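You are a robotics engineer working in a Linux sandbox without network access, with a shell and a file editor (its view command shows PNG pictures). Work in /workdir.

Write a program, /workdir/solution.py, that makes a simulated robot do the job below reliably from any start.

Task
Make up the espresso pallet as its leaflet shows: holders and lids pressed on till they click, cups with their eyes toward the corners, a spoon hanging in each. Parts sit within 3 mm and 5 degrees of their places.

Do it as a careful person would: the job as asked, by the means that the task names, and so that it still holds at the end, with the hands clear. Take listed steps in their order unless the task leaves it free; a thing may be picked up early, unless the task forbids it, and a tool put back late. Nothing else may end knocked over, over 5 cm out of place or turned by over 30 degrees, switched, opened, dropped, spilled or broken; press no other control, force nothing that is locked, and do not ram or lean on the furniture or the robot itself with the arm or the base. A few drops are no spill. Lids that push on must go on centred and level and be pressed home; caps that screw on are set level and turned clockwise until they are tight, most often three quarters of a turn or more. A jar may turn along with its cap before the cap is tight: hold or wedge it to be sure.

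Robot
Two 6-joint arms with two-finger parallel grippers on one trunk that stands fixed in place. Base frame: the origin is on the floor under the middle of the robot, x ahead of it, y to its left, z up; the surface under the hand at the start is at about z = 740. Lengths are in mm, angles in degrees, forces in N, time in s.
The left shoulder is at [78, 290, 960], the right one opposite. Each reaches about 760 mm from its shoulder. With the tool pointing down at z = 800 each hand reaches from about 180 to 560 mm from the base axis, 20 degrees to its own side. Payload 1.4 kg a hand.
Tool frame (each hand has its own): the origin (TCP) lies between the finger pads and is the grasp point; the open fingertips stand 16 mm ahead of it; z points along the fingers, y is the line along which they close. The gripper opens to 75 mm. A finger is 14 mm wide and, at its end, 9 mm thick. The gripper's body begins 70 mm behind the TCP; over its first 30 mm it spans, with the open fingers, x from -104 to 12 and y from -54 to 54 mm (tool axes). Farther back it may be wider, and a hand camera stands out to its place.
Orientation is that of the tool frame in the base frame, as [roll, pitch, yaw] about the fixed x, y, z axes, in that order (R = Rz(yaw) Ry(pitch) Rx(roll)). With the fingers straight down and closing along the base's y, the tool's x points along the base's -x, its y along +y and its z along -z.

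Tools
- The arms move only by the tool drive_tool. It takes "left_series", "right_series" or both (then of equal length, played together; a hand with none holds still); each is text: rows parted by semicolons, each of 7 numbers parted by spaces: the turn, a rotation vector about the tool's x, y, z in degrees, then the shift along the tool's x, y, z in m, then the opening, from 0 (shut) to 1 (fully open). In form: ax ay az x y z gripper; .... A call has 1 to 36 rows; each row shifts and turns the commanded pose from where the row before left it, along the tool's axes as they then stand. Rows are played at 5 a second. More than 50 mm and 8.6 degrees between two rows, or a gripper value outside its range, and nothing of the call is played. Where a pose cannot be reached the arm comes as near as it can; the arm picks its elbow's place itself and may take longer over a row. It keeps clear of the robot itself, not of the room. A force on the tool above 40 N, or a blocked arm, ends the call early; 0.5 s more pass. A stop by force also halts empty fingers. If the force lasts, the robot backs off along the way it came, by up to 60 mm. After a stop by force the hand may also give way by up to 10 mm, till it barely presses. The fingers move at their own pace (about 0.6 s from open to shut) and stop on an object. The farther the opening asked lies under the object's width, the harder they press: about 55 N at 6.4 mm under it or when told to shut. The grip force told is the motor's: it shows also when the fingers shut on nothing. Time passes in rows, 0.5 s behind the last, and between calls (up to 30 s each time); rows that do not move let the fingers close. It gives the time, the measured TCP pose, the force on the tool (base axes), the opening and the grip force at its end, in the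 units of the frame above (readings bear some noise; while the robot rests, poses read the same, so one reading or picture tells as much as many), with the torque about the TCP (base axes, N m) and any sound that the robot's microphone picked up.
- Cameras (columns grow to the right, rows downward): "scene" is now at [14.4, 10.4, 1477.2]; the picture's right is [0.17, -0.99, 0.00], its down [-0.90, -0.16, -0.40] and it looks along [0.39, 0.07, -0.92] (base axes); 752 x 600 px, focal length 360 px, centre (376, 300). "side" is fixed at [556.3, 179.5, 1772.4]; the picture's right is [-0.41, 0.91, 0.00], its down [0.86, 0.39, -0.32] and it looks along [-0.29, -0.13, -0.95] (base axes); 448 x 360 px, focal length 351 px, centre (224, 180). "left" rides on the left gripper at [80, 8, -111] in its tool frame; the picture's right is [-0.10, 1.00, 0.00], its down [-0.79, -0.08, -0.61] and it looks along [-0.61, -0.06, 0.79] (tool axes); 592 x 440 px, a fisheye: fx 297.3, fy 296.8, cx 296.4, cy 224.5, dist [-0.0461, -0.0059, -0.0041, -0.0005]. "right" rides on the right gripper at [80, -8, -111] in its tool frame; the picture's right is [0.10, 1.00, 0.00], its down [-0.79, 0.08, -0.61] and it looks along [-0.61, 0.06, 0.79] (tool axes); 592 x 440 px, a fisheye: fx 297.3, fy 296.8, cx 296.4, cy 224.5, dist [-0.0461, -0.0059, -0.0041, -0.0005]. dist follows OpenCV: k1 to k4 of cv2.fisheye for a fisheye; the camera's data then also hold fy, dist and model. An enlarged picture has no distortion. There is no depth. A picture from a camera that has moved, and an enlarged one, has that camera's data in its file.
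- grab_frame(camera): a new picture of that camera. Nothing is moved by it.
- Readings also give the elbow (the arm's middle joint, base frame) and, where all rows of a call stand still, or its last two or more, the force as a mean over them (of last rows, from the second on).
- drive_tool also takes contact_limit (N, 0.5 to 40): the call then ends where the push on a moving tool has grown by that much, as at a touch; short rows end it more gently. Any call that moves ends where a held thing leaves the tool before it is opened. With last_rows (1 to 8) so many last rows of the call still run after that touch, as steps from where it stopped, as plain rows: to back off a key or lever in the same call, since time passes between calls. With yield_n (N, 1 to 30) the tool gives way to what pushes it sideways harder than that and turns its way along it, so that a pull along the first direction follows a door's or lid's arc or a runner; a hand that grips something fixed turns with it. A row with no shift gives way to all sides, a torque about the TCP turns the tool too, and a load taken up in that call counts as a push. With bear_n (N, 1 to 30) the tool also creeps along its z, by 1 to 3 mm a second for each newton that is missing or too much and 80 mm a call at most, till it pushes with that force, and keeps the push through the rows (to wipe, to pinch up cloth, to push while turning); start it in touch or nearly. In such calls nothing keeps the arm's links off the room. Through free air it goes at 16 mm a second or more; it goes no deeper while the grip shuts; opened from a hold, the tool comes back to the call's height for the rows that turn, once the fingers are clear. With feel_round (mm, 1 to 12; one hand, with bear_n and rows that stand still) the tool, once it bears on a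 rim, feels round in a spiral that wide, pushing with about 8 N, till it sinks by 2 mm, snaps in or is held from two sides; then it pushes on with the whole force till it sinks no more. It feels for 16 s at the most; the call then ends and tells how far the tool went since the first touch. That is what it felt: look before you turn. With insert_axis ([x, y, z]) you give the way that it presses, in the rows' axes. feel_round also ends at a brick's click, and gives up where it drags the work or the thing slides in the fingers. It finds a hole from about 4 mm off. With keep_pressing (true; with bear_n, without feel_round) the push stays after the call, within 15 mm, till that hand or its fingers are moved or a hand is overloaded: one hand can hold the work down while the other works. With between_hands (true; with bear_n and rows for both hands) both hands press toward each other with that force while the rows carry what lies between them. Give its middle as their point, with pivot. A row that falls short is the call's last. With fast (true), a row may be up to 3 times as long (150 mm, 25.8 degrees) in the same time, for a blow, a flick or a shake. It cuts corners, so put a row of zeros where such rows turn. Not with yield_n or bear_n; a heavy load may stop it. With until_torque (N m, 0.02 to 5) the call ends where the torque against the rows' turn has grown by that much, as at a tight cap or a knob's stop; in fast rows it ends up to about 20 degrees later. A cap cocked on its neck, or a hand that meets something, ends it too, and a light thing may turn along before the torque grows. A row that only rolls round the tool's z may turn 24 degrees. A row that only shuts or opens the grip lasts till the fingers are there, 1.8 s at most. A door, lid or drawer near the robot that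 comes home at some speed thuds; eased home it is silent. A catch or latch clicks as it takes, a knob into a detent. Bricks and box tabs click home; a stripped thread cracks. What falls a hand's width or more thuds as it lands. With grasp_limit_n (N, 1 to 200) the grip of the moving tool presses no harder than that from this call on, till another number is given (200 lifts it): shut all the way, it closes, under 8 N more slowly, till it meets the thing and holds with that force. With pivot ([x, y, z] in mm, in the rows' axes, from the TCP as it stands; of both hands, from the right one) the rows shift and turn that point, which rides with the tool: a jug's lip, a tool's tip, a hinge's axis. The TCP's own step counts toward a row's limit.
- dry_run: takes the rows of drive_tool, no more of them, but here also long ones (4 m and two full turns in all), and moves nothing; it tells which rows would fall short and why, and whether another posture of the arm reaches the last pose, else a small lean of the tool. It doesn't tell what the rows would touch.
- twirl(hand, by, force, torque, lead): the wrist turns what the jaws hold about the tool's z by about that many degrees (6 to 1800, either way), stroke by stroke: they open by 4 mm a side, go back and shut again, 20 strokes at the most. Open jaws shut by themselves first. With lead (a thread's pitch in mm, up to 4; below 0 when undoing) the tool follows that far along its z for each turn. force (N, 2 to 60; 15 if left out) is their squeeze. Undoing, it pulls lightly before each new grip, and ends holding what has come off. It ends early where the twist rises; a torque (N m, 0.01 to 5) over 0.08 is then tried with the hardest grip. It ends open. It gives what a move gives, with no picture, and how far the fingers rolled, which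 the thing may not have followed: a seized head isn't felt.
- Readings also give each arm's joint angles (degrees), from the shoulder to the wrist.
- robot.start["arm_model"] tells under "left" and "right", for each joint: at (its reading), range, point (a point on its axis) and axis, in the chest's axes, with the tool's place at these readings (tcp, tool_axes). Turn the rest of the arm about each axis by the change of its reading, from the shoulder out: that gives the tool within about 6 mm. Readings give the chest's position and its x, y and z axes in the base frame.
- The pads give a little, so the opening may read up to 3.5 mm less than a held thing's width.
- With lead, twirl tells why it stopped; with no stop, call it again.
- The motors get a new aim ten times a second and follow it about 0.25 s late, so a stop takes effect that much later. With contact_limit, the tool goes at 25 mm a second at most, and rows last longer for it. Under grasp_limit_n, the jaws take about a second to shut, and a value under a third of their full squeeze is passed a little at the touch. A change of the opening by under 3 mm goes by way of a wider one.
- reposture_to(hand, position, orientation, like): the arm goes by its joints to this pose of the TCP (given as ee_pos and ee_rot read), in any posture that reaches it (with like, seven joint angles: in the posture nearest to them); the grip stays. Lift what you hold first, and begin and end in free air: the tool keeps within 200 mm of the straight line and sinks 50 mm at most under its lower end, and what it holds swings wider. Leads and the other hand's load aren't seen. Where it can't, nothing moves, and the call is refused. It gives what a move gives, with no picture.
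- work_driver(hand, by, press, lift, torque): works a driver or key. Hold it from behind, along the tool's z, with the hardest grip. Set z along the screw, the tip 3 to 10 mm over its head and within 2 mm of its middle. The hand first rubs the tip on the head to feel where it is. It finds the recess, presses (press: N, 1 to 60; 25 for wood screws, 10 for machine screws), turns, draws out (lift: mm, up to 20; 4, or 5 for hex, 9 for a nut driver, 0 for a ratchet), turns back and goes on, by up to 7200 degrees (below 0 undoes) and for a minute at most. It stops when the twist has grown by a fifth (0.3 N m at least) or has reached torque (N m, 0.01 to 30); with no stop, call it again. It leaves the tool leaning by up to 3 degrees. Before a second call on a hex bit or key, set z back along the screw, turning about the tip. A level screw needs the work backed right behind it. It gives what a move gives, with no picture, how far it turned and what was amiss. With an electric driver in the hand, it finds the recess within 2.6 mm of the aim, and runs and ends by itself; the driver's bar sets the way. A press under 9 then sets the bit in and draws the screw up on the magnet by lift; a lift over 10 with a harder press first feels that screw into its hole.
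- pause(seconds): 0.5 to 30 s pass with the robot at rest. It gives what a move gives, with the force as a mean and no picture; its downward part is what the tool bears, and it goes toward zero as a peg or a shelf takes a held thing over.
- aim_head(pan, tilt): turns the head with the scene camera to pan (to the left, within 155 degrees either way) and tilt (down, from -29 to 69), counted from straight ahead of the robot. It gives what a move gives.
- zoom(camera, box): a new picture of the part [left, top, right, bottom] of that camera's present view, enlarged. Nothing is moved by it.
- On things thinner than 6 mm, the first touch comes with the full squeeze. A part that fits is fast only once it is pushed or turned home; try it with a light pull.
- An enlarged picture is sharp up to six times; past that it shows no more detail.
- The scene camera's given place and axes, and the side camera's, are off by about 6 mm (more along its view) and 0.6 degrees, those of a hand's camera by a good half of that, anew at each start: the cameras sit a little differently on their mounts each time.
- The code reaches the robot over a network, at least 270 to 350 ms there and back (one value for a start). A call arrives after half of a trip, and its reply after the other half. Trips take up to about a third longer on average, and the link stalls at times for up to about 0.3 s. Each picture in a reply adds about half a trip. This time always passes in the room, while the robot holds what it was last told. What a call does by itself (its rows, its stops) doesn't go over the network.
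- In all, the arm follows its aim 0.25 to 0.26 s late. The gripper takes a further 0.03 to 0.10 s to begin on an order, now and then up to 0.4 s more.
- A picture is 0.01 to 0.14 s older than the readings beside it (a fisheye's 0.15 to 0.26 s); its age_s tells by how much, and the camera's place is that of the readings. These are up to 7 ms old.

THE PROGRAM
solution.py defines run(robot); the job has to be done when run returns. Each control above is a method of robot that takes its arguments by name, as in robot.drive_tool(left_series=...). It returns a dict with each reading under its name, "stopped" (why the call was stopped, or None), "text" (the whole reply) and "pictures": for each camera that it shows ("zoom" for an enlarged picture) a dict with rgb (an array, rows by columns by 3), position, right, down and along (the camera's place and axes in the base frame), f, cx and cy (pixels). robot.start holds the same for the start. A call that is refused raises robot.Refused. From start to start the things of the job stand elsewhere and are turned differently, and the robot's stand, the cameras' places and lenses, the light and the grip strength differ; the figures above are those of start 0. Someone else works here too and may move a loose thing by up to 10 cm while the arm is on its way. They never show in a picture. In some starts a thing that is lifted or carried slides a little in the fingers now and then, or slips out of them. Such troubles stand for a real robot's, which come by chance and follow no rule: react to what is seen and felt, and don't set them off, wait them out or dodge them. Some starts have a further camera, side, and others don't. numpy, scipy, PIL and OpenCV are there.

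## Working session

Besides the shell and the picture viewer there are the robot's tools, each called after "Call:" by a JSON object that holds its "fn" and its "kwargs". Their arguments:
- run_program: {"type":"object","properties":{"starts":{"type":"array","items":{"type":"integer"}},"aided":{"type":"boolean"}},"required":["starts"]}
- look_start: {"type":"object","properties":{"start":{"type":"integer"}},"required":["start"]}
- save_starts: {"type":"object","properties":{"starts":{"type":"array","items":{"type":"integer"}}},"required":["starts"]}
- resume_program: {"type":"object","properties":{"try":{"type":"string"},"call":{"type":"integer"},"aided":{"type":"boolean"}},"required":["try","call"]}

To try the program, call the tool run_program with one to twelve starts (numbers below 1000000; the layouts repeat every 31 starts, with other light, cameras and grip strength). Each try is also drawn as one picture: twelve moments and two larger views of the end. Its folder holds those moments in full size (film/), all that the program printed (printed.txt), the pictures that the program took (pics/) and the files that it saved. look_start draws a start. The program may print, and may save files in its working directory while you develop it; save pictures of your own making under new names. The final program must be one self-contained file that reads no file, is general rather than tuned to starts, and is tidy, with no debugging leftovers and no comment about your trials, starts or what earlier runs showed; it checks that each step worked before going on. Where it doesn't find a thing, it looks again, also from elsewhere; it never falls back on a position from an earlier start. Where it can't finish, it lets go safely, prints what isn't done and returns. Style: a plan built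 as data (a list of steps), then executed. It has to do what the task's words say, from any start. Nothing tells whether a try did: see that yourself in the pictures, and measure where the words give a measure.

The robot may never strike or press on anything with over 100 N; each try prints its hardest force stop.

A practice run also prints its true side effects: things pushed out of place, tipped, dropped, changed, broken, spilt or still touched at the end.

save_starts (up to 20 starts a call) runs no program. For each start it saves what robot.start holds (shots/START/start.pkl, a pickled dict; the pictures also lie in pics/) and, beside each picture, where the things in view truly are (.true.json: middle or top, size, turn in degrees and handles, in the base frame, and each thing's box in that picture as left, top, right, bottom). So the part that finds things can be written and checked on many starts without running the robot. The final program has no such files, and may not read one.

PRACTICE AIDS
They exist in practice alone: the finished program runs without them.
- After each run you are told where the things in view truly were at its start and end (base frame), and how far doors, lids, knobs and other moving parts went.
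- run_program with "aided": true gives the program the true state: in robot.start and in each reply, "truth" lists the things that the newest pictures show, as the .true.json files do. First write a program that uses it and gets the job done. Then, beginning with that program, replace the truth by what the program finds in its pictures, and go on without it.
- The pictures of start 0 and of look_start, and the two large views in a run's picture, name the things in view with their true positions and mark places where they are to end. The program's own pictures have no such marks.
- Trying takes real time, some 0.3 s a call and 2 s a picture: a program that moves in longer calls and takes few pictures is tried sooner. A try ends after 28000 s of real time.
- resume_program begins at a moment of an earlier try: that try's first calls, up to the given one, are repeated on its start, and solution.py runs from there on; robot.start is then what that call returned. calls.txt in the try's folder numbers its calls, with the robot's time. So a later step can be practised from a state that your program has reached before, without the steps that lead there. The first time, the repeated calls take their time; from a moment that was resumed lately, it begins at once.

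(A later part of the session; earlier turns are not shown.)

View /workdir/runs/026_start19/film.png

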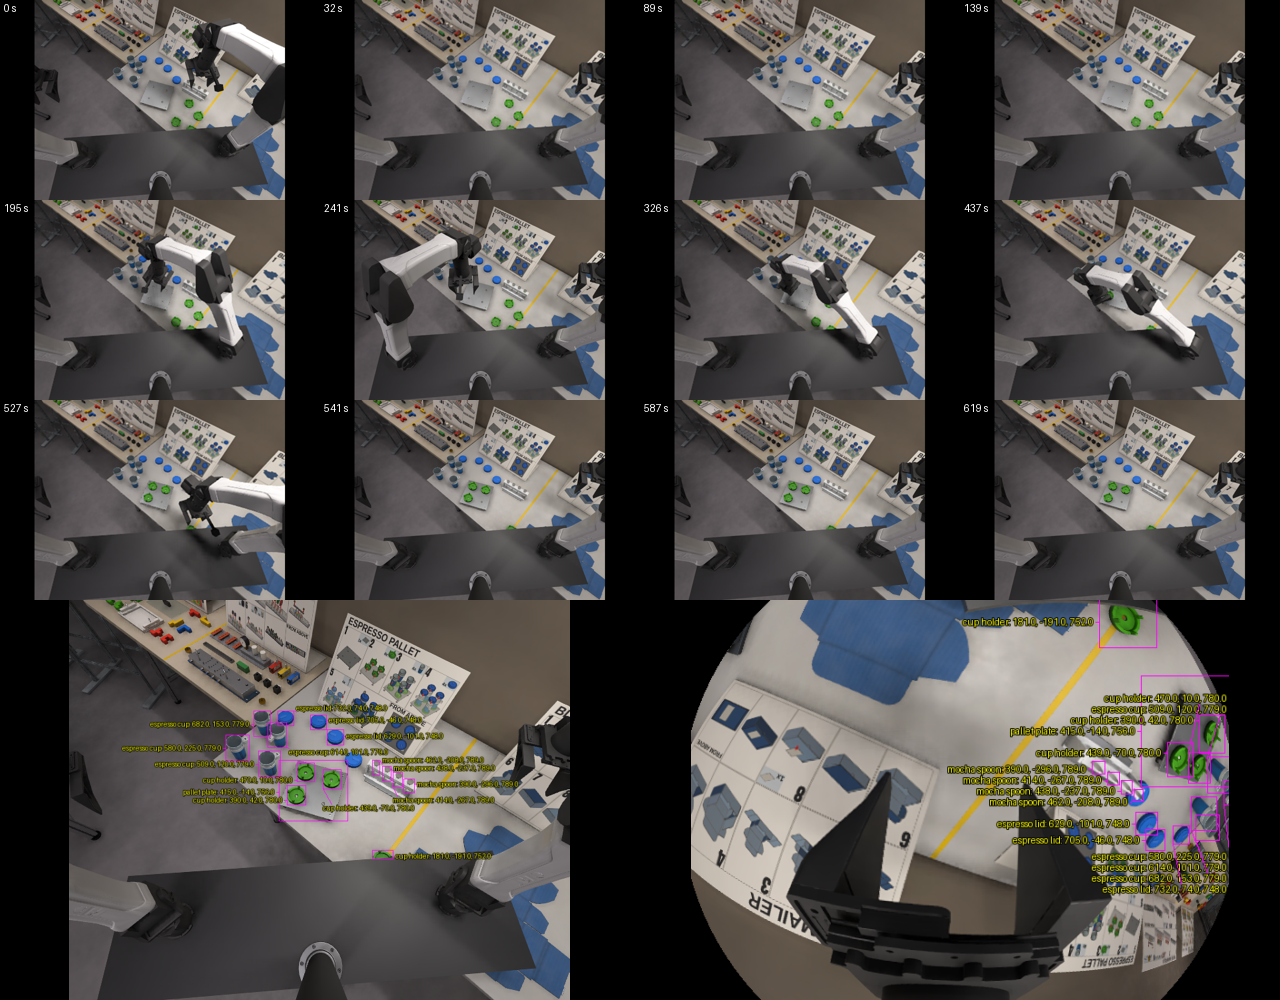

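```bash
cd /workdir; for s in 21 20 75; do echo "== $s"; grep '>>>>\|====\|!!' runs/026_start$s/log.txt | cut -c1-190 | awk '/spoon/ {f=1} f' | sed 's/truth \[\] \[\]//; s/\[\]//g' | head -90; done
```

```text
== 21
[499] choose ==== move right spoon [548.9 -102.3] h0 p24 -> [291.2 81.9 850.4] H-180 base cup drop 15 cost 6.7 t1040.2 cpu246 
[564] survey >>>> spoon [-0. -0.2 -0. 0.4 -1. -1.1] az48 c2  1.00/40
[564] choose ==== move left spoon [289.5 82.8] h0 p8 -> [428.5 86.6 849.4] H0 base cup drop 15 cost 12.5 t1132.3 cpu265 
[633] survey >>>> spoon [-2.3 -0.1 0.1 -0.5 -6.2 1.4] az-47 c2  1.00/43
[633] choose ==== move right spoon [546. -65.7] h0 p31 -> [288.5 82. 850.9] H-180 base cup drop 15 cost 6.9 t1236.9 cpu284 
[694] survey >>>> spoon [-1.7 -0. -0.5 -0.4 -4.5 -1. ] az47 c2  0.97/38
[694] choose ==== move left spoon [289. 80.7] h0 p8 -> [427.4 225.5 849.2] H-0 base cup drop 8 cost 9.9 t1318.4 cpu299 
[756] survey >>>> spoon [1.3 0.7 -0.1 -5.8 3.1 -3.9] az39 c2  0.92/36
[756] choose ==== move left spoon [540.4 10.4] h0 p38 -> [286.8 220.2 850.1] H180 base cup drop 15 cost 8.0 t1414.7 cpu319 
[825] survey >>>> spoon [-1.4 0.5 -0.3 -3.2 -4.3 -0.8] az40 c2  0.95/38
[825] choose ==== move right spoon [547.5 -27.5] h0 p31 -> [291.2 77.4 851.4] H-180 base cup drop 15 cost 7.1 t1511.7 cpu337 
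[888] survey >>>> spoon [-0.7 0. -0.2 -0.3 -0.8 -1.4] az48 c2  0.95/39
[891] survey >>>> cup [0.7 0.7 2.6 0.5 0.6 -1. ] az-40 c2  0.78/235
[895] survey >>>> spoon [-1.9 -0.6 0.4 0.3 -5.1 -0.1] az-40 c2  0.98/44
[895] inspect >>>> FAULT the spoon at corner 2 is tilted by 5.1 degrees 
[895] choose ==== straddle left spoon [425.7 86.5] h90 p16 -> [427.4 85.6 849.9] H90 base cup drop 0 cost 4.1 t1616.1 cpu359 
[912] straighten >>>> ax0 n17 from [-5.1 -0.3]  to [-0.3 0.2]  cup  
[923] survey >>>> spoon [0.2 0. 0.2 -0. -0. 0.4] az-1 c2  0.98/43
[928] survey >>>> cup [1.2 2. 4.7 -0.7 1.8 1.6] az46 c2  0.84/251
[928] inspect >>>> FAULT the cup at corner 1 is aside by 3.7 mm 
[928] choose ==== shove left lid [399.8 197.5] h-30 p8 -> [400.4 195.1 844.2] H14 base None drop 0 cost 2.4 t1708.2 cpu376 
[956] survey >>>> cup [3.5 -0.1 5.8 -1.5 0.6 -0. ] az86 NOMARKS c2  0.58/205
[956] inspect >>>> FAULT the cup at corner 1 is too high or low by 5.7 mm 
[956] choose ==== shove left lid [400.2 195. ] h-15 p8 -> [397.7 192.5 843.2] H29 base None drop 0 cost 2.5 t1769.9 cpu391 
[983] survey >>>> cup [2.1 -1.5 2.7 -0.9 0.3 -0. ] az87 NOMARKS c2  0.55/188
[987] survey >>>> spoon [-1.5 1.7 0.4 -5. 0.2 0.9] az55 c2  0.93/38
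[987] inspect >>>> FAULT the spoon at corner 1 is tilted by 5.0 degrees 
[987] choose ==== straddle left spoon [426.3 219.5] h-180 p-24 -> [428.6 219.3 849.4] H-180 base cup drop 0 cost 6.7 t1839.0 cpu407 
[1001] straighten >>>> ax1 n14 from [0.1 5. ]  to [0.1 5. ]  cup  
[1005] survey >>>> spoon [-1.6 2.3 0.1 -5.3 -1.7 0.7] az41 c2  0.93/38
[1005] inspect >>>> FAULT the spoon at corner 1 is tilted by 5.5 degrees 
[1005] choose ==== straddle left spoon [424.7 220.6] h-180 p-24 -> [427.4 220.1 849.6] H-180 base cup drop 0 cost 6.9 t1868.7 cpu414 
[1019] straighten >>>> ax1 n14 from [-1.8 5.2]  to [-1.8 5.2]  cup  
[1023] survey >>>> spoon [-2.5 2.6 -0. -5.1 -3.4 -0.3] az41 c2  0.98/42
[1023] inspect >>>> FAULT the spoon at corner 1 is tilted by 6.1 degrees 
[1023] choose ==== straddle left spoon [424.1 219.5] h-90 p16 -> [427.7 219.4 849.7] H-90 base cup drop 0 cost 2.3 t1898.0 cpu420 
[1047] straighten >>>> ax0 n24 from [-3.4 5.1]  to [7.9 3.7]  cup  
[1051] survey >>>> spoon [-2.7 2.9 0.4 -4.4 -3.1 2.9] az41 c2  0.98/42
[1051] inspect >>>> FAULT the spoon at corner 1 is tilted by 5.4 degrees 
[1054] survey >>>> cup [-0.3 0.2 2.4 -0. 0.7 1. ] az-48 c2  0.84/252
[1058] survey >>>> spoon [-2.1 0.5 -0.3 -2.4 -5.8 1.4] az-49 c2  0.84/31
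[1058] inspect >>>> FAULT the spoon at corner 3 is tilted by 6.2 degrees 
[1058] choose ==== straddle left spoon [284.8 222. ] h-90 p8 -> [286. 220.2 849.4] H-90 base cup drop 0 cost 3.3 t1963.8 cpu442 
[1075] straighten >>>> ax0 n17 from [5.8 -2.3]  to [-0.4 -0.5]  cup  
[1079] survey >>>> spoon [0.6 -0.3 0.3 -0.8 1.7 0.2] az40 c2  0.95/41
[1083] survey >>>> cup [2.3 1.2 2.4 -0.9 0.1 1.7] az-47 c2  0.79/235
[1083] inspect >>>> FAULT the cup at corner 4 is aside by 3.1 mm 
[1083] choose ==== shove left lid [317. 106.8] h135 p8 -> [317.7 109.2 841.9] H-1 base None drop 0 cost 2.2 t2013.8 cpu455 
[1100] survey >>>> cup [0.2 -0.1 2.5 -1. 0.2 0.2] az-50 c2  0.78/231
[1105] survey >>>> spoon [-1.7 0.9 -0.8 -1.6 -4.4 0.7] az-49 c2  0.68/26
[1105] inspect >>>> FAULT the spoon at corner 4 is tilted by 4.7 degrees 
[1105] choose ==== straddle left spoon [286.7 81.7] h90 p8 -> [288.5 82.3 849.2] H90 base cup drop 0 cost 3.2 t2050.9 cpu466 
[1126] straighten >>>> ax0 n21 from [4.4 -1.6]  to [0.8 0.1]  cup  
[1131] survey >>>> spoon [-0.2 0.1 -0.1 -0.8 0.3 -1.5] az-47 c2  0.90/37
[1135] survey >>>> cup [1. 1. 1.2 0.1 1.2 -0.9] az-44 c2  0.81/238
[1139] survey >>>> spoon [0.1 -0.2 0.1 0.2 -0.9 2.1] az-44 c2  0.95/39
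[1139] inspect >>>> FAULT the lid at corner 1 is aside by 3.8 mm 
[1143] survey >>>> cup [-0.8 -0.4 1.6 -0.7 0.6 1.7] az45 c2  0.81/238
[1147] survey >>>> spoon [-1.4 1. 0.4 -5.1 -3.8 -0.9] az46 c2  0.90/38
[1147] inspect >>>> FAULT the spoon at corner 1 is tilted by 6.4 degrees 
[1147] choose ==== straddle left spoon [422.7 222.1] h-90 p8 -> [424.3 222.5 850. ] H-90 base cup drop 0 cost 3.7 t2143.6 cpu489 
[1161] straighten >>>> ax0 n14 from [-3.7 5.1]  to [-0.7 8.8]  cup  
[1165] survey >>>> spoon [-0.7 0.9 0.2 -5.1 -1.7 -3.3] az42 c2  0.93/38
[1165] inspect >>>> FAULT the spoon at corner 1 is tilted by 5.3 degrees 
[1165] choose ==== straddle left spoon [423. 223.2] h-180 p-24 -> [424.1 223.1 849.9] H-180 base cup drop 0 cost 6.6 t2174.4 cpu496 
[1180] straighten >>>> ax1 n15 from [-1.5 5.1]  to [-1.5 5.1]  cup  
[1184] survey >>>> spoon [-1. 0.9 0.2 -4.9 -2.9 -2. ] az40 c2  0.93/38
[1184] inspect >>>> FAULT the spoon at corner 1 is tilted by 5.7 degrees 
[1184] choose ==== straddle left spoon [422.5 221.9] h-90 p8 -> [423.8 222. 850. ] H-90 base cup drop 0 cost 4.0 t2206.2 cpu504 
[1201] straighten >>>> ax0 n17 from [-2.8 5. ]  to [3.4 9.4]  cup  
[1205] survey >>>> spoon [-0.3 1. 0.2 -5.3 -0.1 -2.7] az42 c2  0.90/37
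[1205] inspect >>>> FAULT the spoon at corner 1 is tilted by 5.3 degrees 
[1208] survey >>>> cup [-1. 0.3 0.5 0.1 0.5 1.1] az-47 c2  0.80/239
[1212] survey >>>> spoon [0.5 0.7 0.3 -1.8 0.9 1.7] az-47 c2  0.95/38
[1217] survey >>>> cup [-1.2 0.1 0.7 0.5 1.1 -0.2] az-46 c2  0.80/236
[1222] survey >>>> spoon [-0.2 0.2 -0.2 -0.7 0.6 0.3] az-47 c2  0.95/39
[1226] survey >>>> cup [0.5 1.3 0.7 0.5 0.7 -1.2] az-45 c2  0.80/235
[1230] survey >>>> spoon [-0.3 -0. -0. 0.1 -1.4 1.5] az-45 c2  0.95/39
[1234] survey >>>> cup [-1. -0.5 0.8 -0.6 0.4 2. ] az46 c2  0.81/236
[1234] inspect >>>> FAULT the spoon at corner 1 is tilted by 5.3 degrees 
[1234] choose ==== straddle left spoon [423.6 221.7] h-180 p-24 -> [424.5 221.2 849.4] H180 base cup drop 0 cost 6.8 t2323.2 cpu532 
[1248] straighten >>>> ax1 n14 from [-0. 5.3]  to [-0. 5.3]  cup  
[1252] survey >>>> spoon [-0. 1. 0.5 -6.8 0.9 0.5] az41 c2  0.90/37
[1252] inspect >>>> FAULT the spoon at corner 1 is tilted by 6.9 degrees 
[1252] choose ==== straddle left spoon [423.1 221.5] h-180 p-24 -> [423.9 220.8 849.5] H-180 base cup drop 0 cost 7.1 t2351.2 cpu538 
[1266] straighten >>>> ax1 n14 from [0.9 6.8]  to [0.9 6.8]  cup  
[1270] survey >>>> spoon [0.7 0.9 0. -4.9 2.7 5.2] az40 c2  0.90/35
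[1270] inspect >>>> FAULT the spoon at corner 1 is tilted by 5.6 degrees 
[1273] survey >>>> cup [-1. 0.2 0.7 0.2 0.3 0.9] az-48 c2  0.80/239
[1277] survey >>>> spoon [0.5 0.6 0. -1.9 1.2 1.3] az-49 c2  0.93/38
== 20
[467] choose ==== move right spoon [553.8 -218.9] h0 p16 -> [294.2 -6.6 849.7] H-180 base cup drop 15 cost 6.0 t985.0 cpu226 
[533] survey >>>> spoon [-0.3 0. -0.1 -0.8 -0.3 -1.7] az47 c2  0.88/36
[533] choose ==== move left spoon [294.3 -6.3] h-180 p-0 -> [440.7 127.6 849.2] H180 base cup drop 8 cost 9.8 t1086.2 cpu247 
[601] survey >>>> spoon [0.6 0.9 0. -5.4 -0.2 -1. ] az42 c2  0.90/36
[601] choose ==== move left spoon [561.9 -106.4] h0 p49 -> [301.9 132.6 849.5] H-180 base cup drop 8 cost 10.0 t1184.3 cpu266 
[665] survey >>>> spoon [-0.6 0. -0.1 -0.5 -0.7 5.7] az41 c2  0.95/39
[665] choose ==== move right spoon [560.9 -180.7] h0 p16 -> [432.7 -14.1 849.2] H180 base cup drop 15 cost 9.5 t1281.2 cpu283 
[743] survey >>>> spoon [-0.9 -0.1 -0.3 -0.2 -2.2 0.8] az-42 c2  1.00/39
[743] choose ==== move right spoon [558.4 -143.5] h0 p16 -> [292.6 -5.9 850.3] H180 base cup drop 15 cost 6.4 t1399.8 cpu307 
[818] survey >>>> spoon [-1.6 0.2 -0.2 -1.2 -4.8 1.7] az48 c2  0.93/37
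[822] survey >>>> cup [1.2 -0.4 1.6 -0.9 0.7 -1.1] az51 c2  0.87/258
[826] survey >>>> spoon [0.1 0.7 0. -5.4 -1.2 -1.2] az52 c2  0.90/36
[826] inspect >>>> FAULT the spoon at corner 1 is tilted by 5.5 degrees 
[826] choose ==== straddle left spoon [441. 126.2] h-180 p-8 -> [441.4 125.7 849.5] H-180 base cup drop 0 cost 4.1 t1534.2 cpu337 
[850] straighten >>>> ax1 n24 from [-1.2 5.4]  to [-1.6 -1.1]  cup  
[854] survey >>>> spoon [-0.3 -0.1 -0.3 0.8 -2.2 0.3] az40 c2  0.90/38
[857] survey >>>> cup [-0.7 -1. 1.2 -0.1 0.2 -0.1] az-51 c2  0.89/264
[861] survey >>>> spoon [-1. 0. 0.1 -0.6 -3.1 8.4] az-51 c2  0.92/35
[861] inspect >>>> FAULT the spoon at corner 3 is turned by 8.4 degrees 
[861] choose ==== straddle left spoon [300.7 133. ] h-90 p8 -> [301.4 132.2 849.5] H-90 base cup drop 0 cost 3.2 t1597.0 cpu356 
[875] straighten >>>> ax0 n14 from [3.2 -0.3]  to [1.1 8.5]  cup  
[879] survey >>>> spoon [1.2 -0.3 0.3 0.5 4.3 1.9] az41 c2  0.95/41
[879] inspect >>>> FAULT the spoon at corner 3 is tilted by 4.3 degrees 
[879] choose ==== straddle left spoon [302.2 129.6] h-90 p8 -> [301.6 130.7 849.9] H-90 base cup drop 0 cost 3.5 t1634.2 cpu365 
[892] straighten >>>> ax0 n13 from [-4.3 0.4]  to [-0.5 0.2]  cup  
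[896] survey >>>> spoon [0.9 -0.4 0.4 0.5 1.8 2.2] az42 c2  0.93/39
[900] survey >>>> cup [2.4 -0.8 2.9 -0.1 0. -2.2] az-42 c2  0.83/243
[904] survey >>>> spoon [-1.6 0.3 -0.3 -1.3 -4.8 1.3] az-43 c2  0.98/40
[904] inspect >>>> FAULT the spoon at corner 2 is tilted by 5.0 degrees 
[904] choose ==== straddle right spoon [432.6 -16.6] h90 p16 -> [431.9 -15.2 849.4] H90 base cup drop 0 cost 3.4 t1693.2 cpu383 
[930] straighten >>>> ax0 n26 from [4.8 -1.3]  to [-0.5 -2.7]  cup  
[934] survey >>>> spoon [0.2 0.6 0.1 -1.5 0.6 3.1] az-41 c2  0.98/42
[937] survey >>>> cup [2. 1.1 1.9 0.3 0.2 2.7] az56 c2  0.80/239
[937] inspect >>>> FAULT the cup at corner 4 is turned by 2.7 degrees 
[937] choose ==== shove right lid [319.9 19.3] h-180 p8 -> [320.6 21.5 841.4] H43 base None drop 0 cost 2.2 t1757.8 cpu405 
[954] survey >>>> cup [-0.1 -0.1 1.9 0.2 0.4 0.5] az46 c2  0.87/257
[958] survey >>>> spoon [-1.7 -0.1 -0.2 -0.1 -5.6 1.8] az48 c2  0.88/35
[958] inspect >>>> FAULT the spoon at corner 4 is tilted by 5.6 degrees 
[958] choose ==== straddle left spoon [291.6 -3.1] h90 p8 -> [292.7 -1.8 849.4] H90 base cup drop 0 cost 3.1 t1798.8 cpu416 
[981] straighten >>>> ax0 n23 from [5.6 -0. ]  to [-1.2 2.7]  cup  
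[985] survey >>>> spoon [1. 0.3 0.1 -0. 2.2 0.7] az-48 c2  0.88/36
[989] survey >>>> cup [1.1 -0.6 1.3 0.3 0.6 -2.8] az43 c2  0.82/243
[993] survey >>>> spoon [-0.2 -0.1 -0.1 0.6 -2. -3.2] az43 c2  0.78/31
[996] survey >>>> cup [-0.3 -0.9 1.8 -0.2 0.1 0. ] az-49 c2  0.83/249
[1000] survey >>>> spoon [0.3 0.5 -0.1 -0.7 -0.2 2.3] az-48 c2  0.95/39
[1004] survey >>>> cup [-0.7 -0.1 1. 0.5 0.3 -4.1] az-41 c2  0.82/243
[1004] inspect >>>> FAULT the cup at corner 2 is turned by 4.1 degrees 
[1004] choose ==== shove left lid [406.7 15.5] h15 p16 -> [407.3 15.1 840.5] H-33 base None drop 0 cost 2.6 t1910.9 cpu446 
[1023] survey >>>> cup [0.2 0.8 1.6 0.3 -0.3 0.4] az-46 c2  0.83/245
[1027] survey >>>> spoon [0.4 0.4 0.2 -0.9 0.3 3.3] az-46 c2  1.00/42
[1030] survey >>>> cup [-0.5 -0.5 0.6 -0.1 0.5 0.4] az45 c2  0.83/244
[1034] survey >>>> spoon [1.1 -0.7 0.2 0.6 2.2 -3.8] az46 c2  0.91/39
[1038] survey >>>> cup [1. -0.8 0.4 -0.4 0.3 -2.6] az53 c2  0.81/241
[1042] survey >>>> spoon [-0.6 -0. -0.1 0.4 -2.4 -1. ] az53 c2  0.93/38
[1045] survey >>>> cup [-0.8 -1. 0.6 0.1 0.5 -0.6] az-54 c2  0.88/263
[1049] survey >>>> spoon [0.4 0.5 -0. -0.8 -0.2 2.9] az-54 c2  0.97/39
[1049] >>>> JOB DONE  2985 
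[1052] !! The pallet is made up.
== 75
[511] choose ==== move right spoon [591.9 -123.9] h0 p31 -> [302.1 45.4 849.5] H180 base cup drop 15 cost 7.3 t1087.3 cpu273 
[576] survey >>>> spoon [-2.7 -0.1 -0.6 1.2 -6.7 -0.6] az55 c2  0.81/30
[576] choose ==== move left spoon [298.3 46.6] h0 p8 -> [438.6 45.3 849.6] H-0 base cup drop 8 cost 8.8 t1185.4 cpu294 
[638] survey >>>> spoon [-0.1 -0. -0. -0.2 -0.7 0.2] az-47 c2  1.00/42
[638] choose ==== move left spoon [594.7 -9.3] h0 p45 -> [304.3 187.3 849.9] H-180 base cup drop 15 cost 8.7 t1284.5 cpu308 
[702] survey >>>> spoon [-0.8 -0. -0.2 0. -1.7 -5.1] az43 c2  0.90/36
[702] choose ==== move right spoon [592.5 -88.8] h0 p38 -> [301.5 44.6 849.9] H-180 base cup drop 15 cost 7.5 t1377.3 cpu326 
[783] survey >>>> spoon [-1.1 -0.2 -0.4 0.5 -2.8 -1.7] az56 c2  0.90/35
[783] choose ==== move left spoon [297.2 51. ] h-180 p-0 -> [444.5 182.9 849.6] H-0 base cup drop 8 cost 9.6 t1498.9 cpu355 
[846] survey >>>> spoon [-1.6 -0.8 -0.2 5.2 -3.7 -1.7] az43 c2  1.00/39
[846] choose ==== move right spoon [593.9 -47.1] h0 p45 -> [297.4 46.4 850.5] H-180 base cup drop 8 cost 8.0 t1597.2 cpu368 
[912] survey >>>> spoon [-2.5 -0.1 -0.4 0.2 -5.8 -0.8] az48 c2  0.92/36
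[915] survey >>>> cup [0.8 -1.3 2.5 0. 0.1 0.1] az-48 c2  0.82/242
[919] survey >>>> spoon [0. -0.3 -0.1 0.8 -0.4 1.3] az-48 c2  0.95/39
[923] survey >>>> cup [1.2 -0.8 1.1 0.2 0.3 0.6] az50 c2  0.83/248
[927] survey >>>> spoon [-1.4 0.1 -0.2 0.2 -4. -6.6] az51 c2  0.79/30
[927] inspect >>>> FAULT the spoon at corner 3 is turned by 6.6 degrees 
[927] choose ==== straddle left spoon [303.8 186.7] h-90 p8 -> [304.6 185.7 849.5] H-90 base cup drop 0 cost 3.2 t1735.0 cpu399 
[945] straighten >>>> ax0 n18 from [4. -0.1]  to [0.3 -0.7]  cup  
[949] survey >>>> spoon [0.2 -0.1 0. 0.9 1.2 -5.2] az44 c2  0.90/37
[952] survey >>>> cup [-0.3 -0.9 1.6 -0.3 0.2 0.3] az45 c2  0.78/232
[956] survey >>>> spoon [-1.4 -0.4 0. 2. -8. -1.5] az45 c2  0.79/30
[956] inspect >>>> FAULT the spoon at corner 1 is tilted by 8.2 degrees 
[956] choose ==== straddle left spoon [444.5 178.5] h-90 p8 -> [443.7 177.3 849.4] H-90 base cup drop 0 cost 3.3 t1794.0 cpu418 
[970] straighten >>>> ax0 n14 from [8. 1.9]  to [0.9 5.7]  cup  
[974] survey >>>> spoon [0.1 -1.1 0.2 4.9 -0. 0.6] az42 c2  0.93/39
[974] inspect >>>> FAULT the spoon at corner 1 is tilted by 4.9 degrees 
[974] choose ==== straddle left spoon [442.6 178.6] h-180 p-16 -> [443.5 177.8 850.1] H180 base cup drop 0 cost 5.1 t1828.5 cpu427 
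[988] straighten >>>> ax1 n14 from [0. 4.9]  to [-0.4 4.9]  cup  
[992] survey >>>> spoon [0.3 -1.1 0.2 5.1 0.2 1.2] az42 c2  0.95/39
[992] inspect >>>> FAULT the spoon at corner 1 is tilted by 5.1 degrees 
[992] choose ==== straddle left spoon [442. 178.3] h-180 p-16 -> [442.9 177.8 850. ] H180 base cup drop 0 cost 5.5 t1858.6 cpu434 
[1005] straighten >>>> ax1 n13 from [-0.3 5.1]  to [-0.5 4.9]  cup  
[1009] survey >>>> spoon [-0.1 -0.9 0.2 3.8 -0.6 0.2] az42 c2  0.98/40
[1009] inspect >>>> FAULT the spoon at corner 1 is tilted by 3.9 degrees 
[1013] survey >>>> cup [1.5 -0.1 2. -0.5 0.6 -6. ] az-54 c2  0.79/239
[1013] inspect >>>> FAULT the cup at corner 4 is turned by 6.0 degrees 
[1013] choose ==== shove left lid [327.7 67.3] h135 p8 -> [328.9 68.3 841.5] H-2 base None drop 0 cost 2.1 t1901.5 cpu444 
[1031] survey >>>> cup [1. 1.1 1.7 0.3 0.3 -0.9] az-46 c2  0.74/218
[1035] survey >>>> spoon [-2.5 -0. -0.5 -0.5 -5.8 0.6] az-45 c2  0.95/38
[1035] inspect >>>> FAULT the spoon at corner 4 is tilted by 5.9 degrees 
[1035] choose ==== straddle left spoon [299.3 42.2] h90 p8 -> [301.1 43.9 849.5] H90 base cup drop 0 cost 3.0 t1938.2 cpu454 
[1049] straighten >>>> ax0 n14 from [5.8 -0.5]  to [5.9 -0.4]  cup  
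[1053] survey >>>> spoon [0.9 0.3 -0.1 -0.6 3.3 -0.3] az-46 c2  0.95/40
[1053] inspect >>>> FAULT the spoon at corner 4 is tilted by 3.4 degrees 
[1053] choose ==== straddle left spoon [300.2 43.6] h90 p8 -> [299.7 42.8 849.8] H90 base cup drop 0 cost 3.3 t1970.5 cpu462 
[1067] straighten >>>> ax0 n14 from [-3.3 -0.6]  to [-1. 2.7]  cup  
[1071] survey >>>> spoon [-0.2 0.2 -0.1 -0.4 -0.9 -1.7] az-45 c2  0.88/35
[1075] survey >>>> cup [0.6 -0.9 1.8 1.2 1. -0.1] az-47 c2  0.80/234
[1079] survey >>>> spoon [-0.1 -0.2 -0.1 0.6 -0.8 0.9] az-46 c2  1.00/42
[1083] survey >>>> cup [1.2 -0.6 1.1 -0.4 0.5 0.8] az49 c2  0.80/239
[1087] survey >>>> spoon [-0.2 -0.8 -0.3 1.3 0.5 -6.9] az50 c2  0.93/37
[1087] inspect >>>> FAULT the spoon at corner 3 is turned by 6.9 degrees 
[1087] choose ==== straddle left spoon [304.1 185.1] h-90 p8 -> [304.8 185.5 849.5] H-90 base cup drop 0 cost 3.5 t2054.6 cpu483 
[1100] straighten >>>> ax0 n13 from [-0.4 1.3]  to [-0.1 -0.3]  cup  
[1104] survey >>>> spoon [0. -0.3 -0.1 1. 0.7 -5.5] az44 c2  0.93/38
[1107] survey >>>> cup [-1.1 -0.5 1.5 -0.4 0.7 -0.1] az44 c2  0.81/240
[1111] survey >>>> spoon [0.2 -0.9 0.3 4.2 -0.3 -0.6] az46 c2  0.95/39
[1111] inspect >>>> FAULT the spoon at corner 1 is tilted by 4.2 degrees 
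[1111] choose ==== straddle left spoon [442.2 178.5] h-180 p-16 -> [443. 178. 849.5] H180 base cup drop 0 cost 5.8 t2103.3 cpu498 
[1125] straighten >>>> ax1 n14 from [0.4 4.2]  to [0.2 4.2]  cup  
[1129] survey >>>> spoon [0. -0.4 0.1 1.4 -1. -0.7] az43 c2  0.95/39
[1133] survey >>>> cup [0.5 1.1 0.7 0.3 0.5 -0.9] az-45 c2  0.79/233
[1137] survey >>>> spoon [0.2 0.3 0. -0.5 -0.5 0.6] az-44 c2  0.98/40
[1141] survey >>>> cup [0.5 -0.8 1.8 1. 0.9 -0.1] az-47 c2  0.82/241
[1145] survey >>>> spoon [-0.1 -0.2 -0.1 0.5 -0.9 0.7] az-46 c2  0.98/41
[1149] survey >>>> cup [0.9 -0.8 0.6 -0.6 0.3 1. ] az49 c2  0.79/234
[1153] survey >>>> spoon [0. -0.1 -0.1 0.5 0.7 -4.4] az51 c2  0.93/37
[1156] survey >>>> cup [-1.1 -0.5 0.9 -0.5 0.5 0. ] az51 c2  0.82/247
[1156] >>>> JOB DONE  3195 
[1159] !! The pallet is made up.
```

```bash
cd /workdir; cat dev/show2.py dev/ov.py; awk -F'[][]' '$2>=987 && $2<=1001' runs/026_start21/log.txt | cut -c1-200;  awk -F'[][]' '$2>=974 && $2<=988' runs/026_start75/log.txt | cut -c1-200; awk -F'[][]' '$2>=826 && $2<=850' runs/026_start20/log.txt | cut -c1-200; sed -n 285,291p runs/026_start19/calls.txt | cut -c1-100
```

```text
exec(open('/workdir/dev/ov.py').read())
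r=sys.argv[1]; ims=[]; 
for a in sys.argv[2:]:
    s,c=a.split('/'); raw=c.endswith('r'); c=int(c.rstrip('r')); run=f'{r}_start{s}'
    ims.append(cv2.imread(run_pics(run)[c])[:,:,::-1] if raw else overlay(run,c))
mont(ims,'/tmp/m.png',3,0.95,sys.argv[2:])
exec(open('/workdir/dev/lib.py').read())
K={k.name:k for k in (HOLDER,CUP,LID,SPOON,RACK,PLATE,LEAFLET)}
@functools.cache
def run_pics(run):
    calls=[l.split() for l in open(f'/workdir/runs/{run}/calls.txt') if l.split() and l.split()[0].isdigit()]
    pc=[int(c[0]) for c in calls if c[3] in('zoom','grab_frame')]
    fs=sorted(glob.glob(f'/workdir/runs/{run}/pics/*.png'),key=lambda f:int(f.split('/')[-1].split('_')[0]))
    fs=[f for f in fs if not f.split('/')[-1].startswith('000')]
    return dict(zip(pc[::-1],fs[::-1]))
@functools.cache
def seen(run): return {s[0]:s for s in pickle.load(open(f'/workdir/runs/{run}/seen.pkl','rb'))}
def pic_of(run,call):
    s=seen(run)[call]; P=loadpic(run_pics(run)[call]); P.pose=s[3]@s[5]; return P,s
def overlay(run,call,up=1):
    P,s=pic_of(run,call); k=K[s[2].split()[-1]]; H=moved(hand_model(s[4]),s[3])
    m=k.whole
    if k is PLATE: m=[q for nm,p in s[8] if abs(apply(inv(s[7]),p[:3,3])[:2]).max()<90 for q in moved(K[nm].whole,inv(s[7])@p)]
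    return draw(P,m,s[7],H,up)
def bundle(make,p0,views,fixed=(),doubt=(20,20,20,3,3,3),widths=(1.5,1.,.7,.5,.4),sig=1.5):
    names=[k for k in p0 if k not in fixed]; p=dict(p0); poses=[v[1] for v in views]
    mk=lambda p:[make(p,*v[2:]) for v in views] if len(views[0])>2 else [make(p)]*len(views)
    dbs=doubt if np.ndim(doubt)==2 else [doubt]*len(views)
    for w in widths:
        ms=mk(p); E=[]
        for i,v in enumerate(views):
            P=v[0]; m=ms[i]; H_=getattr(P,'hid',()); poses[i]=P.fit(m,poses[i],dbs[i],H_,reach=w*2).pose
            o=P.outline(m,poses[i],H_); px,n=P.normals(poses[i],*o[:3]); s=P.scale_at(poses[i][:3,3]); g,c=P.edges(px,n,o[3],max(2,w*s)); k=c>.2
            E.append((px[k]+n[k]*g[k,None],n[k],c[k],px[k],s,o[0][k]))
        from scipy.spatial import cKDTree
        def resid(m,i,pose):
            P=views[i][0]; eye=apply(inv(pose),P.pose[:3,3]); A=[];N=[]
            for solid,at in m:
                if solid.cue:
                    st=solid.step; solid.step=.15; a,t=solid.outline(apply(inv(at),eye)); solid.step=st
                    a=apply(at,a); A.append(a); N.append(t@at[:3,:3].T)
            A=np.vstack(A);N=np.vstack(N); k=cKDTree(A).query(E[i][5])[1]
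            px=P.project(apply(pose,A[k])); n=unit(P.project(apply(pose,A[k]+.2*N[k]))-px)[:,::-1]*[1,-1]; n*=np.sign(np.sum(n*E[i][1],1))[:,None]
            return np.sum((px-E[i][0])*n,1)*np.sqrt(E[i][2])/E[i][4]
        r0=[resid(ms[i],i,poses[i]) for i in range(len(views))]; off=np.r_[0,np.cumsum([len(r) for r in r0])]; r=np.concatenate(r0)
        J=np.zeros((len(r),len(names)+6*len(views)))
        for j,k in enumerate(names):
            mm=mk({**p,k:p[k]+.05}); J[:,j]=((np.concatenate([resid(mm[i],i,poses[i]) for i in range(len(views))])-r)/.05).clip(-3,3)
        for i in range(len(views)):
            for j in range(6): J[off[i]:off[i+1],len(names)+6*i+j]=(resid(ms[i],i,poses[i]@from_twist(np.eye(6)[j]*.02))-r0[i])/.02
        x=np.zeros(J.shape[1]); pr=np.r_[[1/sig**2]*len(names),1/np.square(dbs).ravel()]; d0=np.r_[[p[k]-p0[k] for k in names],np.zeros(6*len(views))]
        for it in range(8):
            W=1/(1+((r+J@x)/(w/2.5))**2)**2/.15**2; H=J.T*W@J+np.diag(pr); x=np.linalg.solve(H,-J.T*W@r-pr*d0)
        for j,k in enumerate(names): p[k]+=x[j]
        for i in range(len(views)): poses[i]=poses[i]@from_twist(x[len(names)+6*i:][:6])
    sd=np.sqrt(np.diag(inv(H)))
    print(' '.join(f'{k}={p[k]:.2f}({sd[j]:.2f})' for j,k in enumerate(names)),'med res',np.median(abs(r+J@x)).round(3))
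    return p,poses
def view(run,call,but=()):
    P,s=pic_of(run,call); P.hid=moved(hand_model(s[4]+2*(s[4]<60)),s[3]); return P,s[7]
def view_in(run,call):
    P,s=pic_of(run,call); P.hid=moved(hand_model(s[4]+2*(s[4]<60)),s[3])+[q for nm,p in s[8] if nm!='leaflet' and not(nm==s[2].split()[-1] and norm(p[:3,3]-s[7][:3,3])<12) for q in moved(K[nm].bulk,p)]+BOARD; return P,s[7]
[987] refit spoon True [426.2 217.3 846.1] y45.5 t4.1 d[-2.3 0.1 0.4 0.8] 0.68/59 0.56/42 0.85/75
[987] survey >>>> spoon [-1.5 1.7 0.4 -5. 0.2 0.9] az55 c2 truth [] [] 0.93/38
[987] inspect >>>> FAULT the spoon at corner 1 is tilted by 5.0 degrees 
[987] choose ==== straddle left spoon [426.3 219.5] h-180 p-24 -> [428.6 219.3 849.4] H-180 base cup drop 0 cost 6.7 t1839.0 cpu407 
[989] refit plate True [357.4 153.3 769.9] y0.1 t0.9 d[1. 3.1 2.9 0.4] 0.72/157 0.72/157 0.51/212
[990] refit cup True [403. 197. 774.] y45.1 t0.9 d[0.1 0.2 0.1 -0. ] 0.62/40 0.41/29 0.39/103
[991] sight_spoon True lean [0.1 5. ] tool [-2.9 0.7 42. ] w 27.5 0.1 truth [] [] 
[994] refit plate True [358.2 154.6 768.3] y0.3 t0.5 d[0.8 1.3 -1.6 0.2] 0.67/156 0.62/264
[995] refit cup True [403.6 198.4 773.2] y45.3 t0.6 d[0. -0. 0.2 0. ] 0.58/33 0.46/34 0.52/133
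[996] sight_spoon True lean [0.1 5. ] tool [2.6 0.9 22.8] w 27.5 0.0 truth [] [] 
[998]  drive {'grasp_limit_n': 4} F [0.3, -0.5, -0.2] z 872.1 w 17.4  
[999] sight_spoon False lean [0.1 5. ] tool [2.3 1. 9.6] w 17.4 0.0 truth [] [] 
[1001] straighten >>>> ax1 n14 from [0.1 5. ] [] to [0.1 5. ] [] cup [] 
[974] refit spoon True [442. 177.4 848.7] y-136.0 t4.9 d[-0.9 0.7 0.2 0.5] 0.64/60 0.85/79 0.84/78
[974] sight_spoon True lean [0. 4.9] tool [21.6 18.5 67.4] w 14.6 0.1 truth [] [] 
[974] survey >>>> spoon [0.1 -1.1 0.2 4.9 -0. 0.6] az42 c2 truth [] [] 0.93/39
[974] inspect >>>> FAULT the spoon at corner 1 is tilted by 4.9 degrees 
[974] choose ==== straddle left spoon [442.6 178.6] h-180 p-16 -> [443.5 177.8 850.1] H180 base cup drop 0 cost 5.1 t1828.5 cpu427 
[976] refit plate True [372.1 113.1 767. ] y-1.8 t0.2 d[-0.3 1.8 0. -0. ] 0.86/242 0.86/243 0.66/343
[977] refit cup True [416.3 154.1 772.8] y43.0 t0.4 d[-0.2 0.1 0. -0.4] 0.97/33 0.95/42 0.59/129
[978] refit spoon True [442.2 179.5 850.8] y-136.5 t5.2 d[0.1 -0.5 0.2 -0.1] 0.76/37 0.92/45
[978] sight_spoon True lean [-0.2 5. ] tool [-0.6 -2.1 42.4] w 26.5 0.1 truth [] [] 
[981] refit plate True [371.9 113. 766.7] y-1.7 t0.1 d[-0.2 -0. -0.3 0. ] 0.82/215 0.64/339
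[982] refit cup True [416.2 154. 772.4] y43.1 t0.2 d[0. -0. -0. 0.1] 0.94/29 0.96/52 0.59/127
[983] refit spoon True [442.2 179.2 850.5] y-136.4 t5.0 d[-0. -0.3 0.2 0. ] 0.90/47 0.92/48
[983] sight_spoon True lean [-0.4 4.9] tool [-0.6 0.6 22.5] w 26.5 0.1 truth [] [] 
[985]  drive {'grasp_limit_n': 4} F [-2.3, 0.4, 0.9] z 876.0 w 17.6  
[986] sight_spoon False lean [-0.4 4.9] tool [-0.1 0.7 8.7] w 17.6 0.1 truth [] [] 
[988] straighten >>>> ax1 n14 from [0. 4.9] [] to [-0.4 4.9] [] cup [] 
[826] refit spoon True [441.3 126.2 850.2] y39.5 t5.4 d[-0.4 0.6 0. -1.2] 0.77/66 0.59/48 0.96/86
[826] sight_spoon True lean [-1.2 5.4] tool [17.3 22.9 66.9] w 25.0 0.0 truth [] [] 
[826] survey >>>> spoon [0.1 0.7 0. -5.4 -1.2 -1.2] az52 c2 truth [] [] 0.90/36
[826] inspect >>>> FAULT the spoon at corner 1 is tilted by 5.5 degrees 
[826] choose ==== straddle left spoon [441. 126.2] h-180 p-8 -> [441.4 125.7 849.5] H-180 base cup drop 0 cost 4.1 t1534.2 cpu337 
[828] refit plate True [366.2 60.1 767.3] y-2.9 t0.4 d[-0.7 -0.3 0.3 0.3] 0.83/281 0.83/283 0.67/423
[829] refit cup True [413.3 100.5 772.3] y40.0 t0.6 d[1. -0.7 0.2 -0.9] 0.72/38 0.94/48 0.55/127
[830] refit spoon True [441.4 125.5 849.5] y39.0 t5.3 d[-0. -0.2 0.1 0.1] 0.92/55 0.90/54
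[830] sight_spoon True lean [-1.2 4.9] tool [3.1 1. 44.5] w 27.1 0.1 truth [] [] 
[833] refit plate True [365.9 59.8 767. ] y-2.9 t0.3 d[-0.2 -0.3 -0.3 -0. ] 0.83/252 0.71/438
[834] refit cup True [413.1 100.5 772.7] y39.7 t0.4 d[0.1 0.3 0.5 -0.3] 0.71/32 0.92/46 0.48/107
[835] refit spoon True [441.3 125.2 850. ] y39.0 t5.3 d[-0.1 -0.1 0. 0.3] 0.97/60 0.95/59
[835] sight_spoon True lean [-1.2 5. ] tool [1.3 -0.6 21.2] w 27.1 0.0 truth [] [] 
[837]  drive {'grasp_limit_n': 4} F [-4.9, 3.1, -0.1] z 869.8 w 17.4  
[838] refit spoon True [442.2 124.4 849.6] y38.6 t2.5 d[0.4 -0.4 -0.3 -1.2] 0.82/36 0.57/12 0.96/45
[838] sight_spoon True lean [-0.9 1.9] tool [-0.4 -0.7 7.3] w 17.4 0.0 truth [] [] 
[840] refit spoon True [441.4 125. 849.7] y40.5 t2.9 d[-0.4 0.2 -0.1 0.8] 0.88/42 0.68/15 0.86/42
[840] sight_spoon True lean [-1.5 2.2] tool [0.1 -0.6 7.5] w 18.3 0.2 truth [] [] 
[842] refit spoon True [442.7 124.1 849.7] y39.0 t3.2 d[0.9 -0.7 -0.1 -0.7] 0.79/22 0.52/11 0.98/46
[842] sight_spoon True lean [-1.1 -3.6] tool [0.1 -2.2 8.4] w 18.3 0.2 truth [] [] 
[844] refit spoon True [442.6 124.4 849.5] y40.2 t2.0 d[0.8 -0.4 -0.3 0.5] 0.62/13 0.81/38 1.00/49
[844] sight_spoon True lean [-1.5 -1.9] tool [-0. -0.9 7. ] w 18.3 0.0 truth [] [] 
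[846] refit spoon True [442.7 124.6 849.5] y40.2 t2.0 d[0.9 -0.2 -0.3 0.5] 0.79/38 0.62/13 1.00/49
[846] sight_spoon True lean [-1.5 -1.9] tool [0.1 -0.8 6.9] w 18.3 0.0 truth [] [] 
[848] refit spoon True [442.4 125. 849.4] y39.5 t1.4 d[0.6 0.2 -0.4 -0.2] 0.38/8 0.60/12 0.98/50
[848] sight_spoon True lean [-1.6 -1.1] tool [-0.1 0.4 6.6] w 18.3 0.0 truth [] [] 
[850] straighten >>>> ax1 n24 from [-1.2 5.4] [] to [-1.6 -1.1] [] cup [] 
285 476.6 s drive_tool
286 479.1 s drive_tool
287 479.4 s grab_frame
288 480.0 s grab_frame
289 482.0 s zoom
290 483.6 s pause
291 484.9 s pause
```

```bash
cd /workdir; python3 dev/show2.py 026 19/289 19/316 19/344 19/346 19/310 19/337 2>&1 | tail -5
```

```text
    ims.append(cv2.imread(run_pics(run)[c])[:,:,::-1] if raw else overlay(run,c))
                                                                  ~~~~~~~^^^^^^^
  File "<string>", line 15, in overlay
  File "<string>", line 13, in pic_of
KeyError: 310
```

View /tmp/m.png

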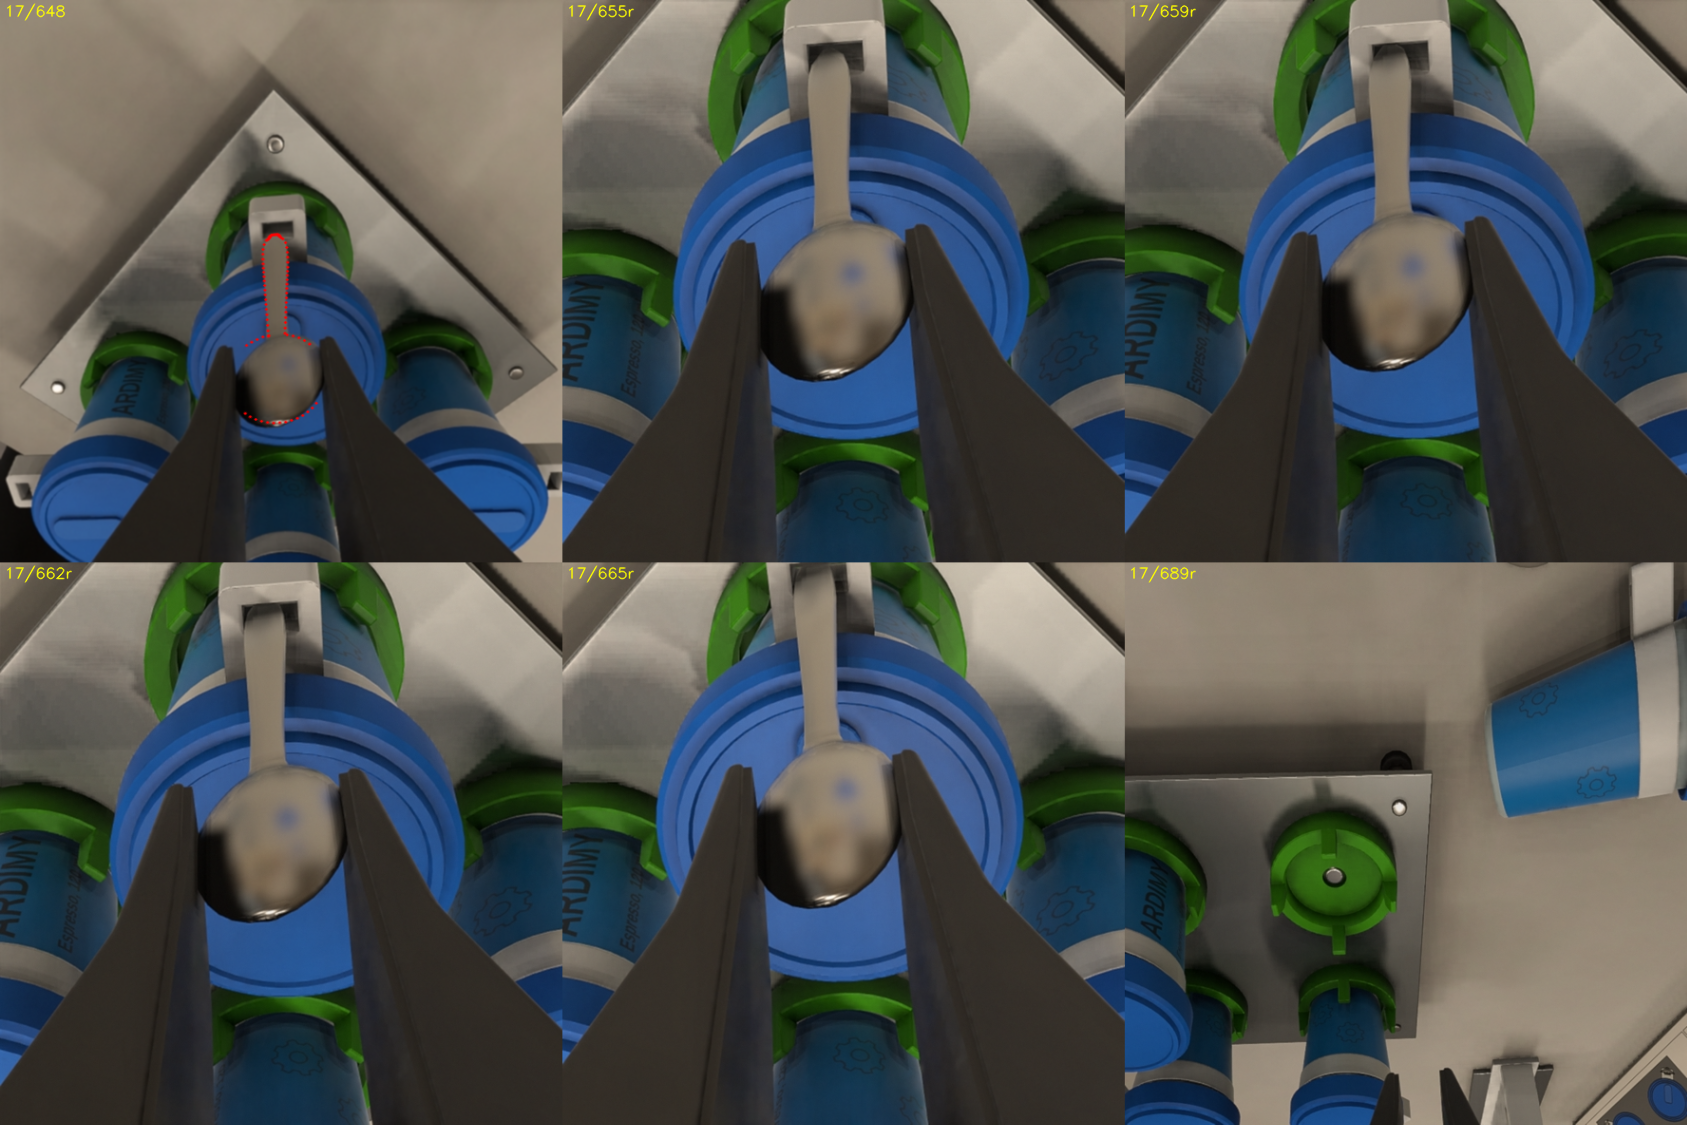

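```bash
cd /workdir; python3 dev/show2.py 026 19/289 19/316 19/344 19/346 19/310r 21/991 21/999r 75/986r 20/838 2>&1 | tail -5
```

```text
    ims.append(cv2.imread(run_pics(run)[c])[:,:,::-1] if raw else overlay(run,c))
                                                                  ~~~~~~~^^^^^^^
  File "<string>", line 15, in overlay
  File "<string>", line 13, in pic_of
KeyError: 991
```

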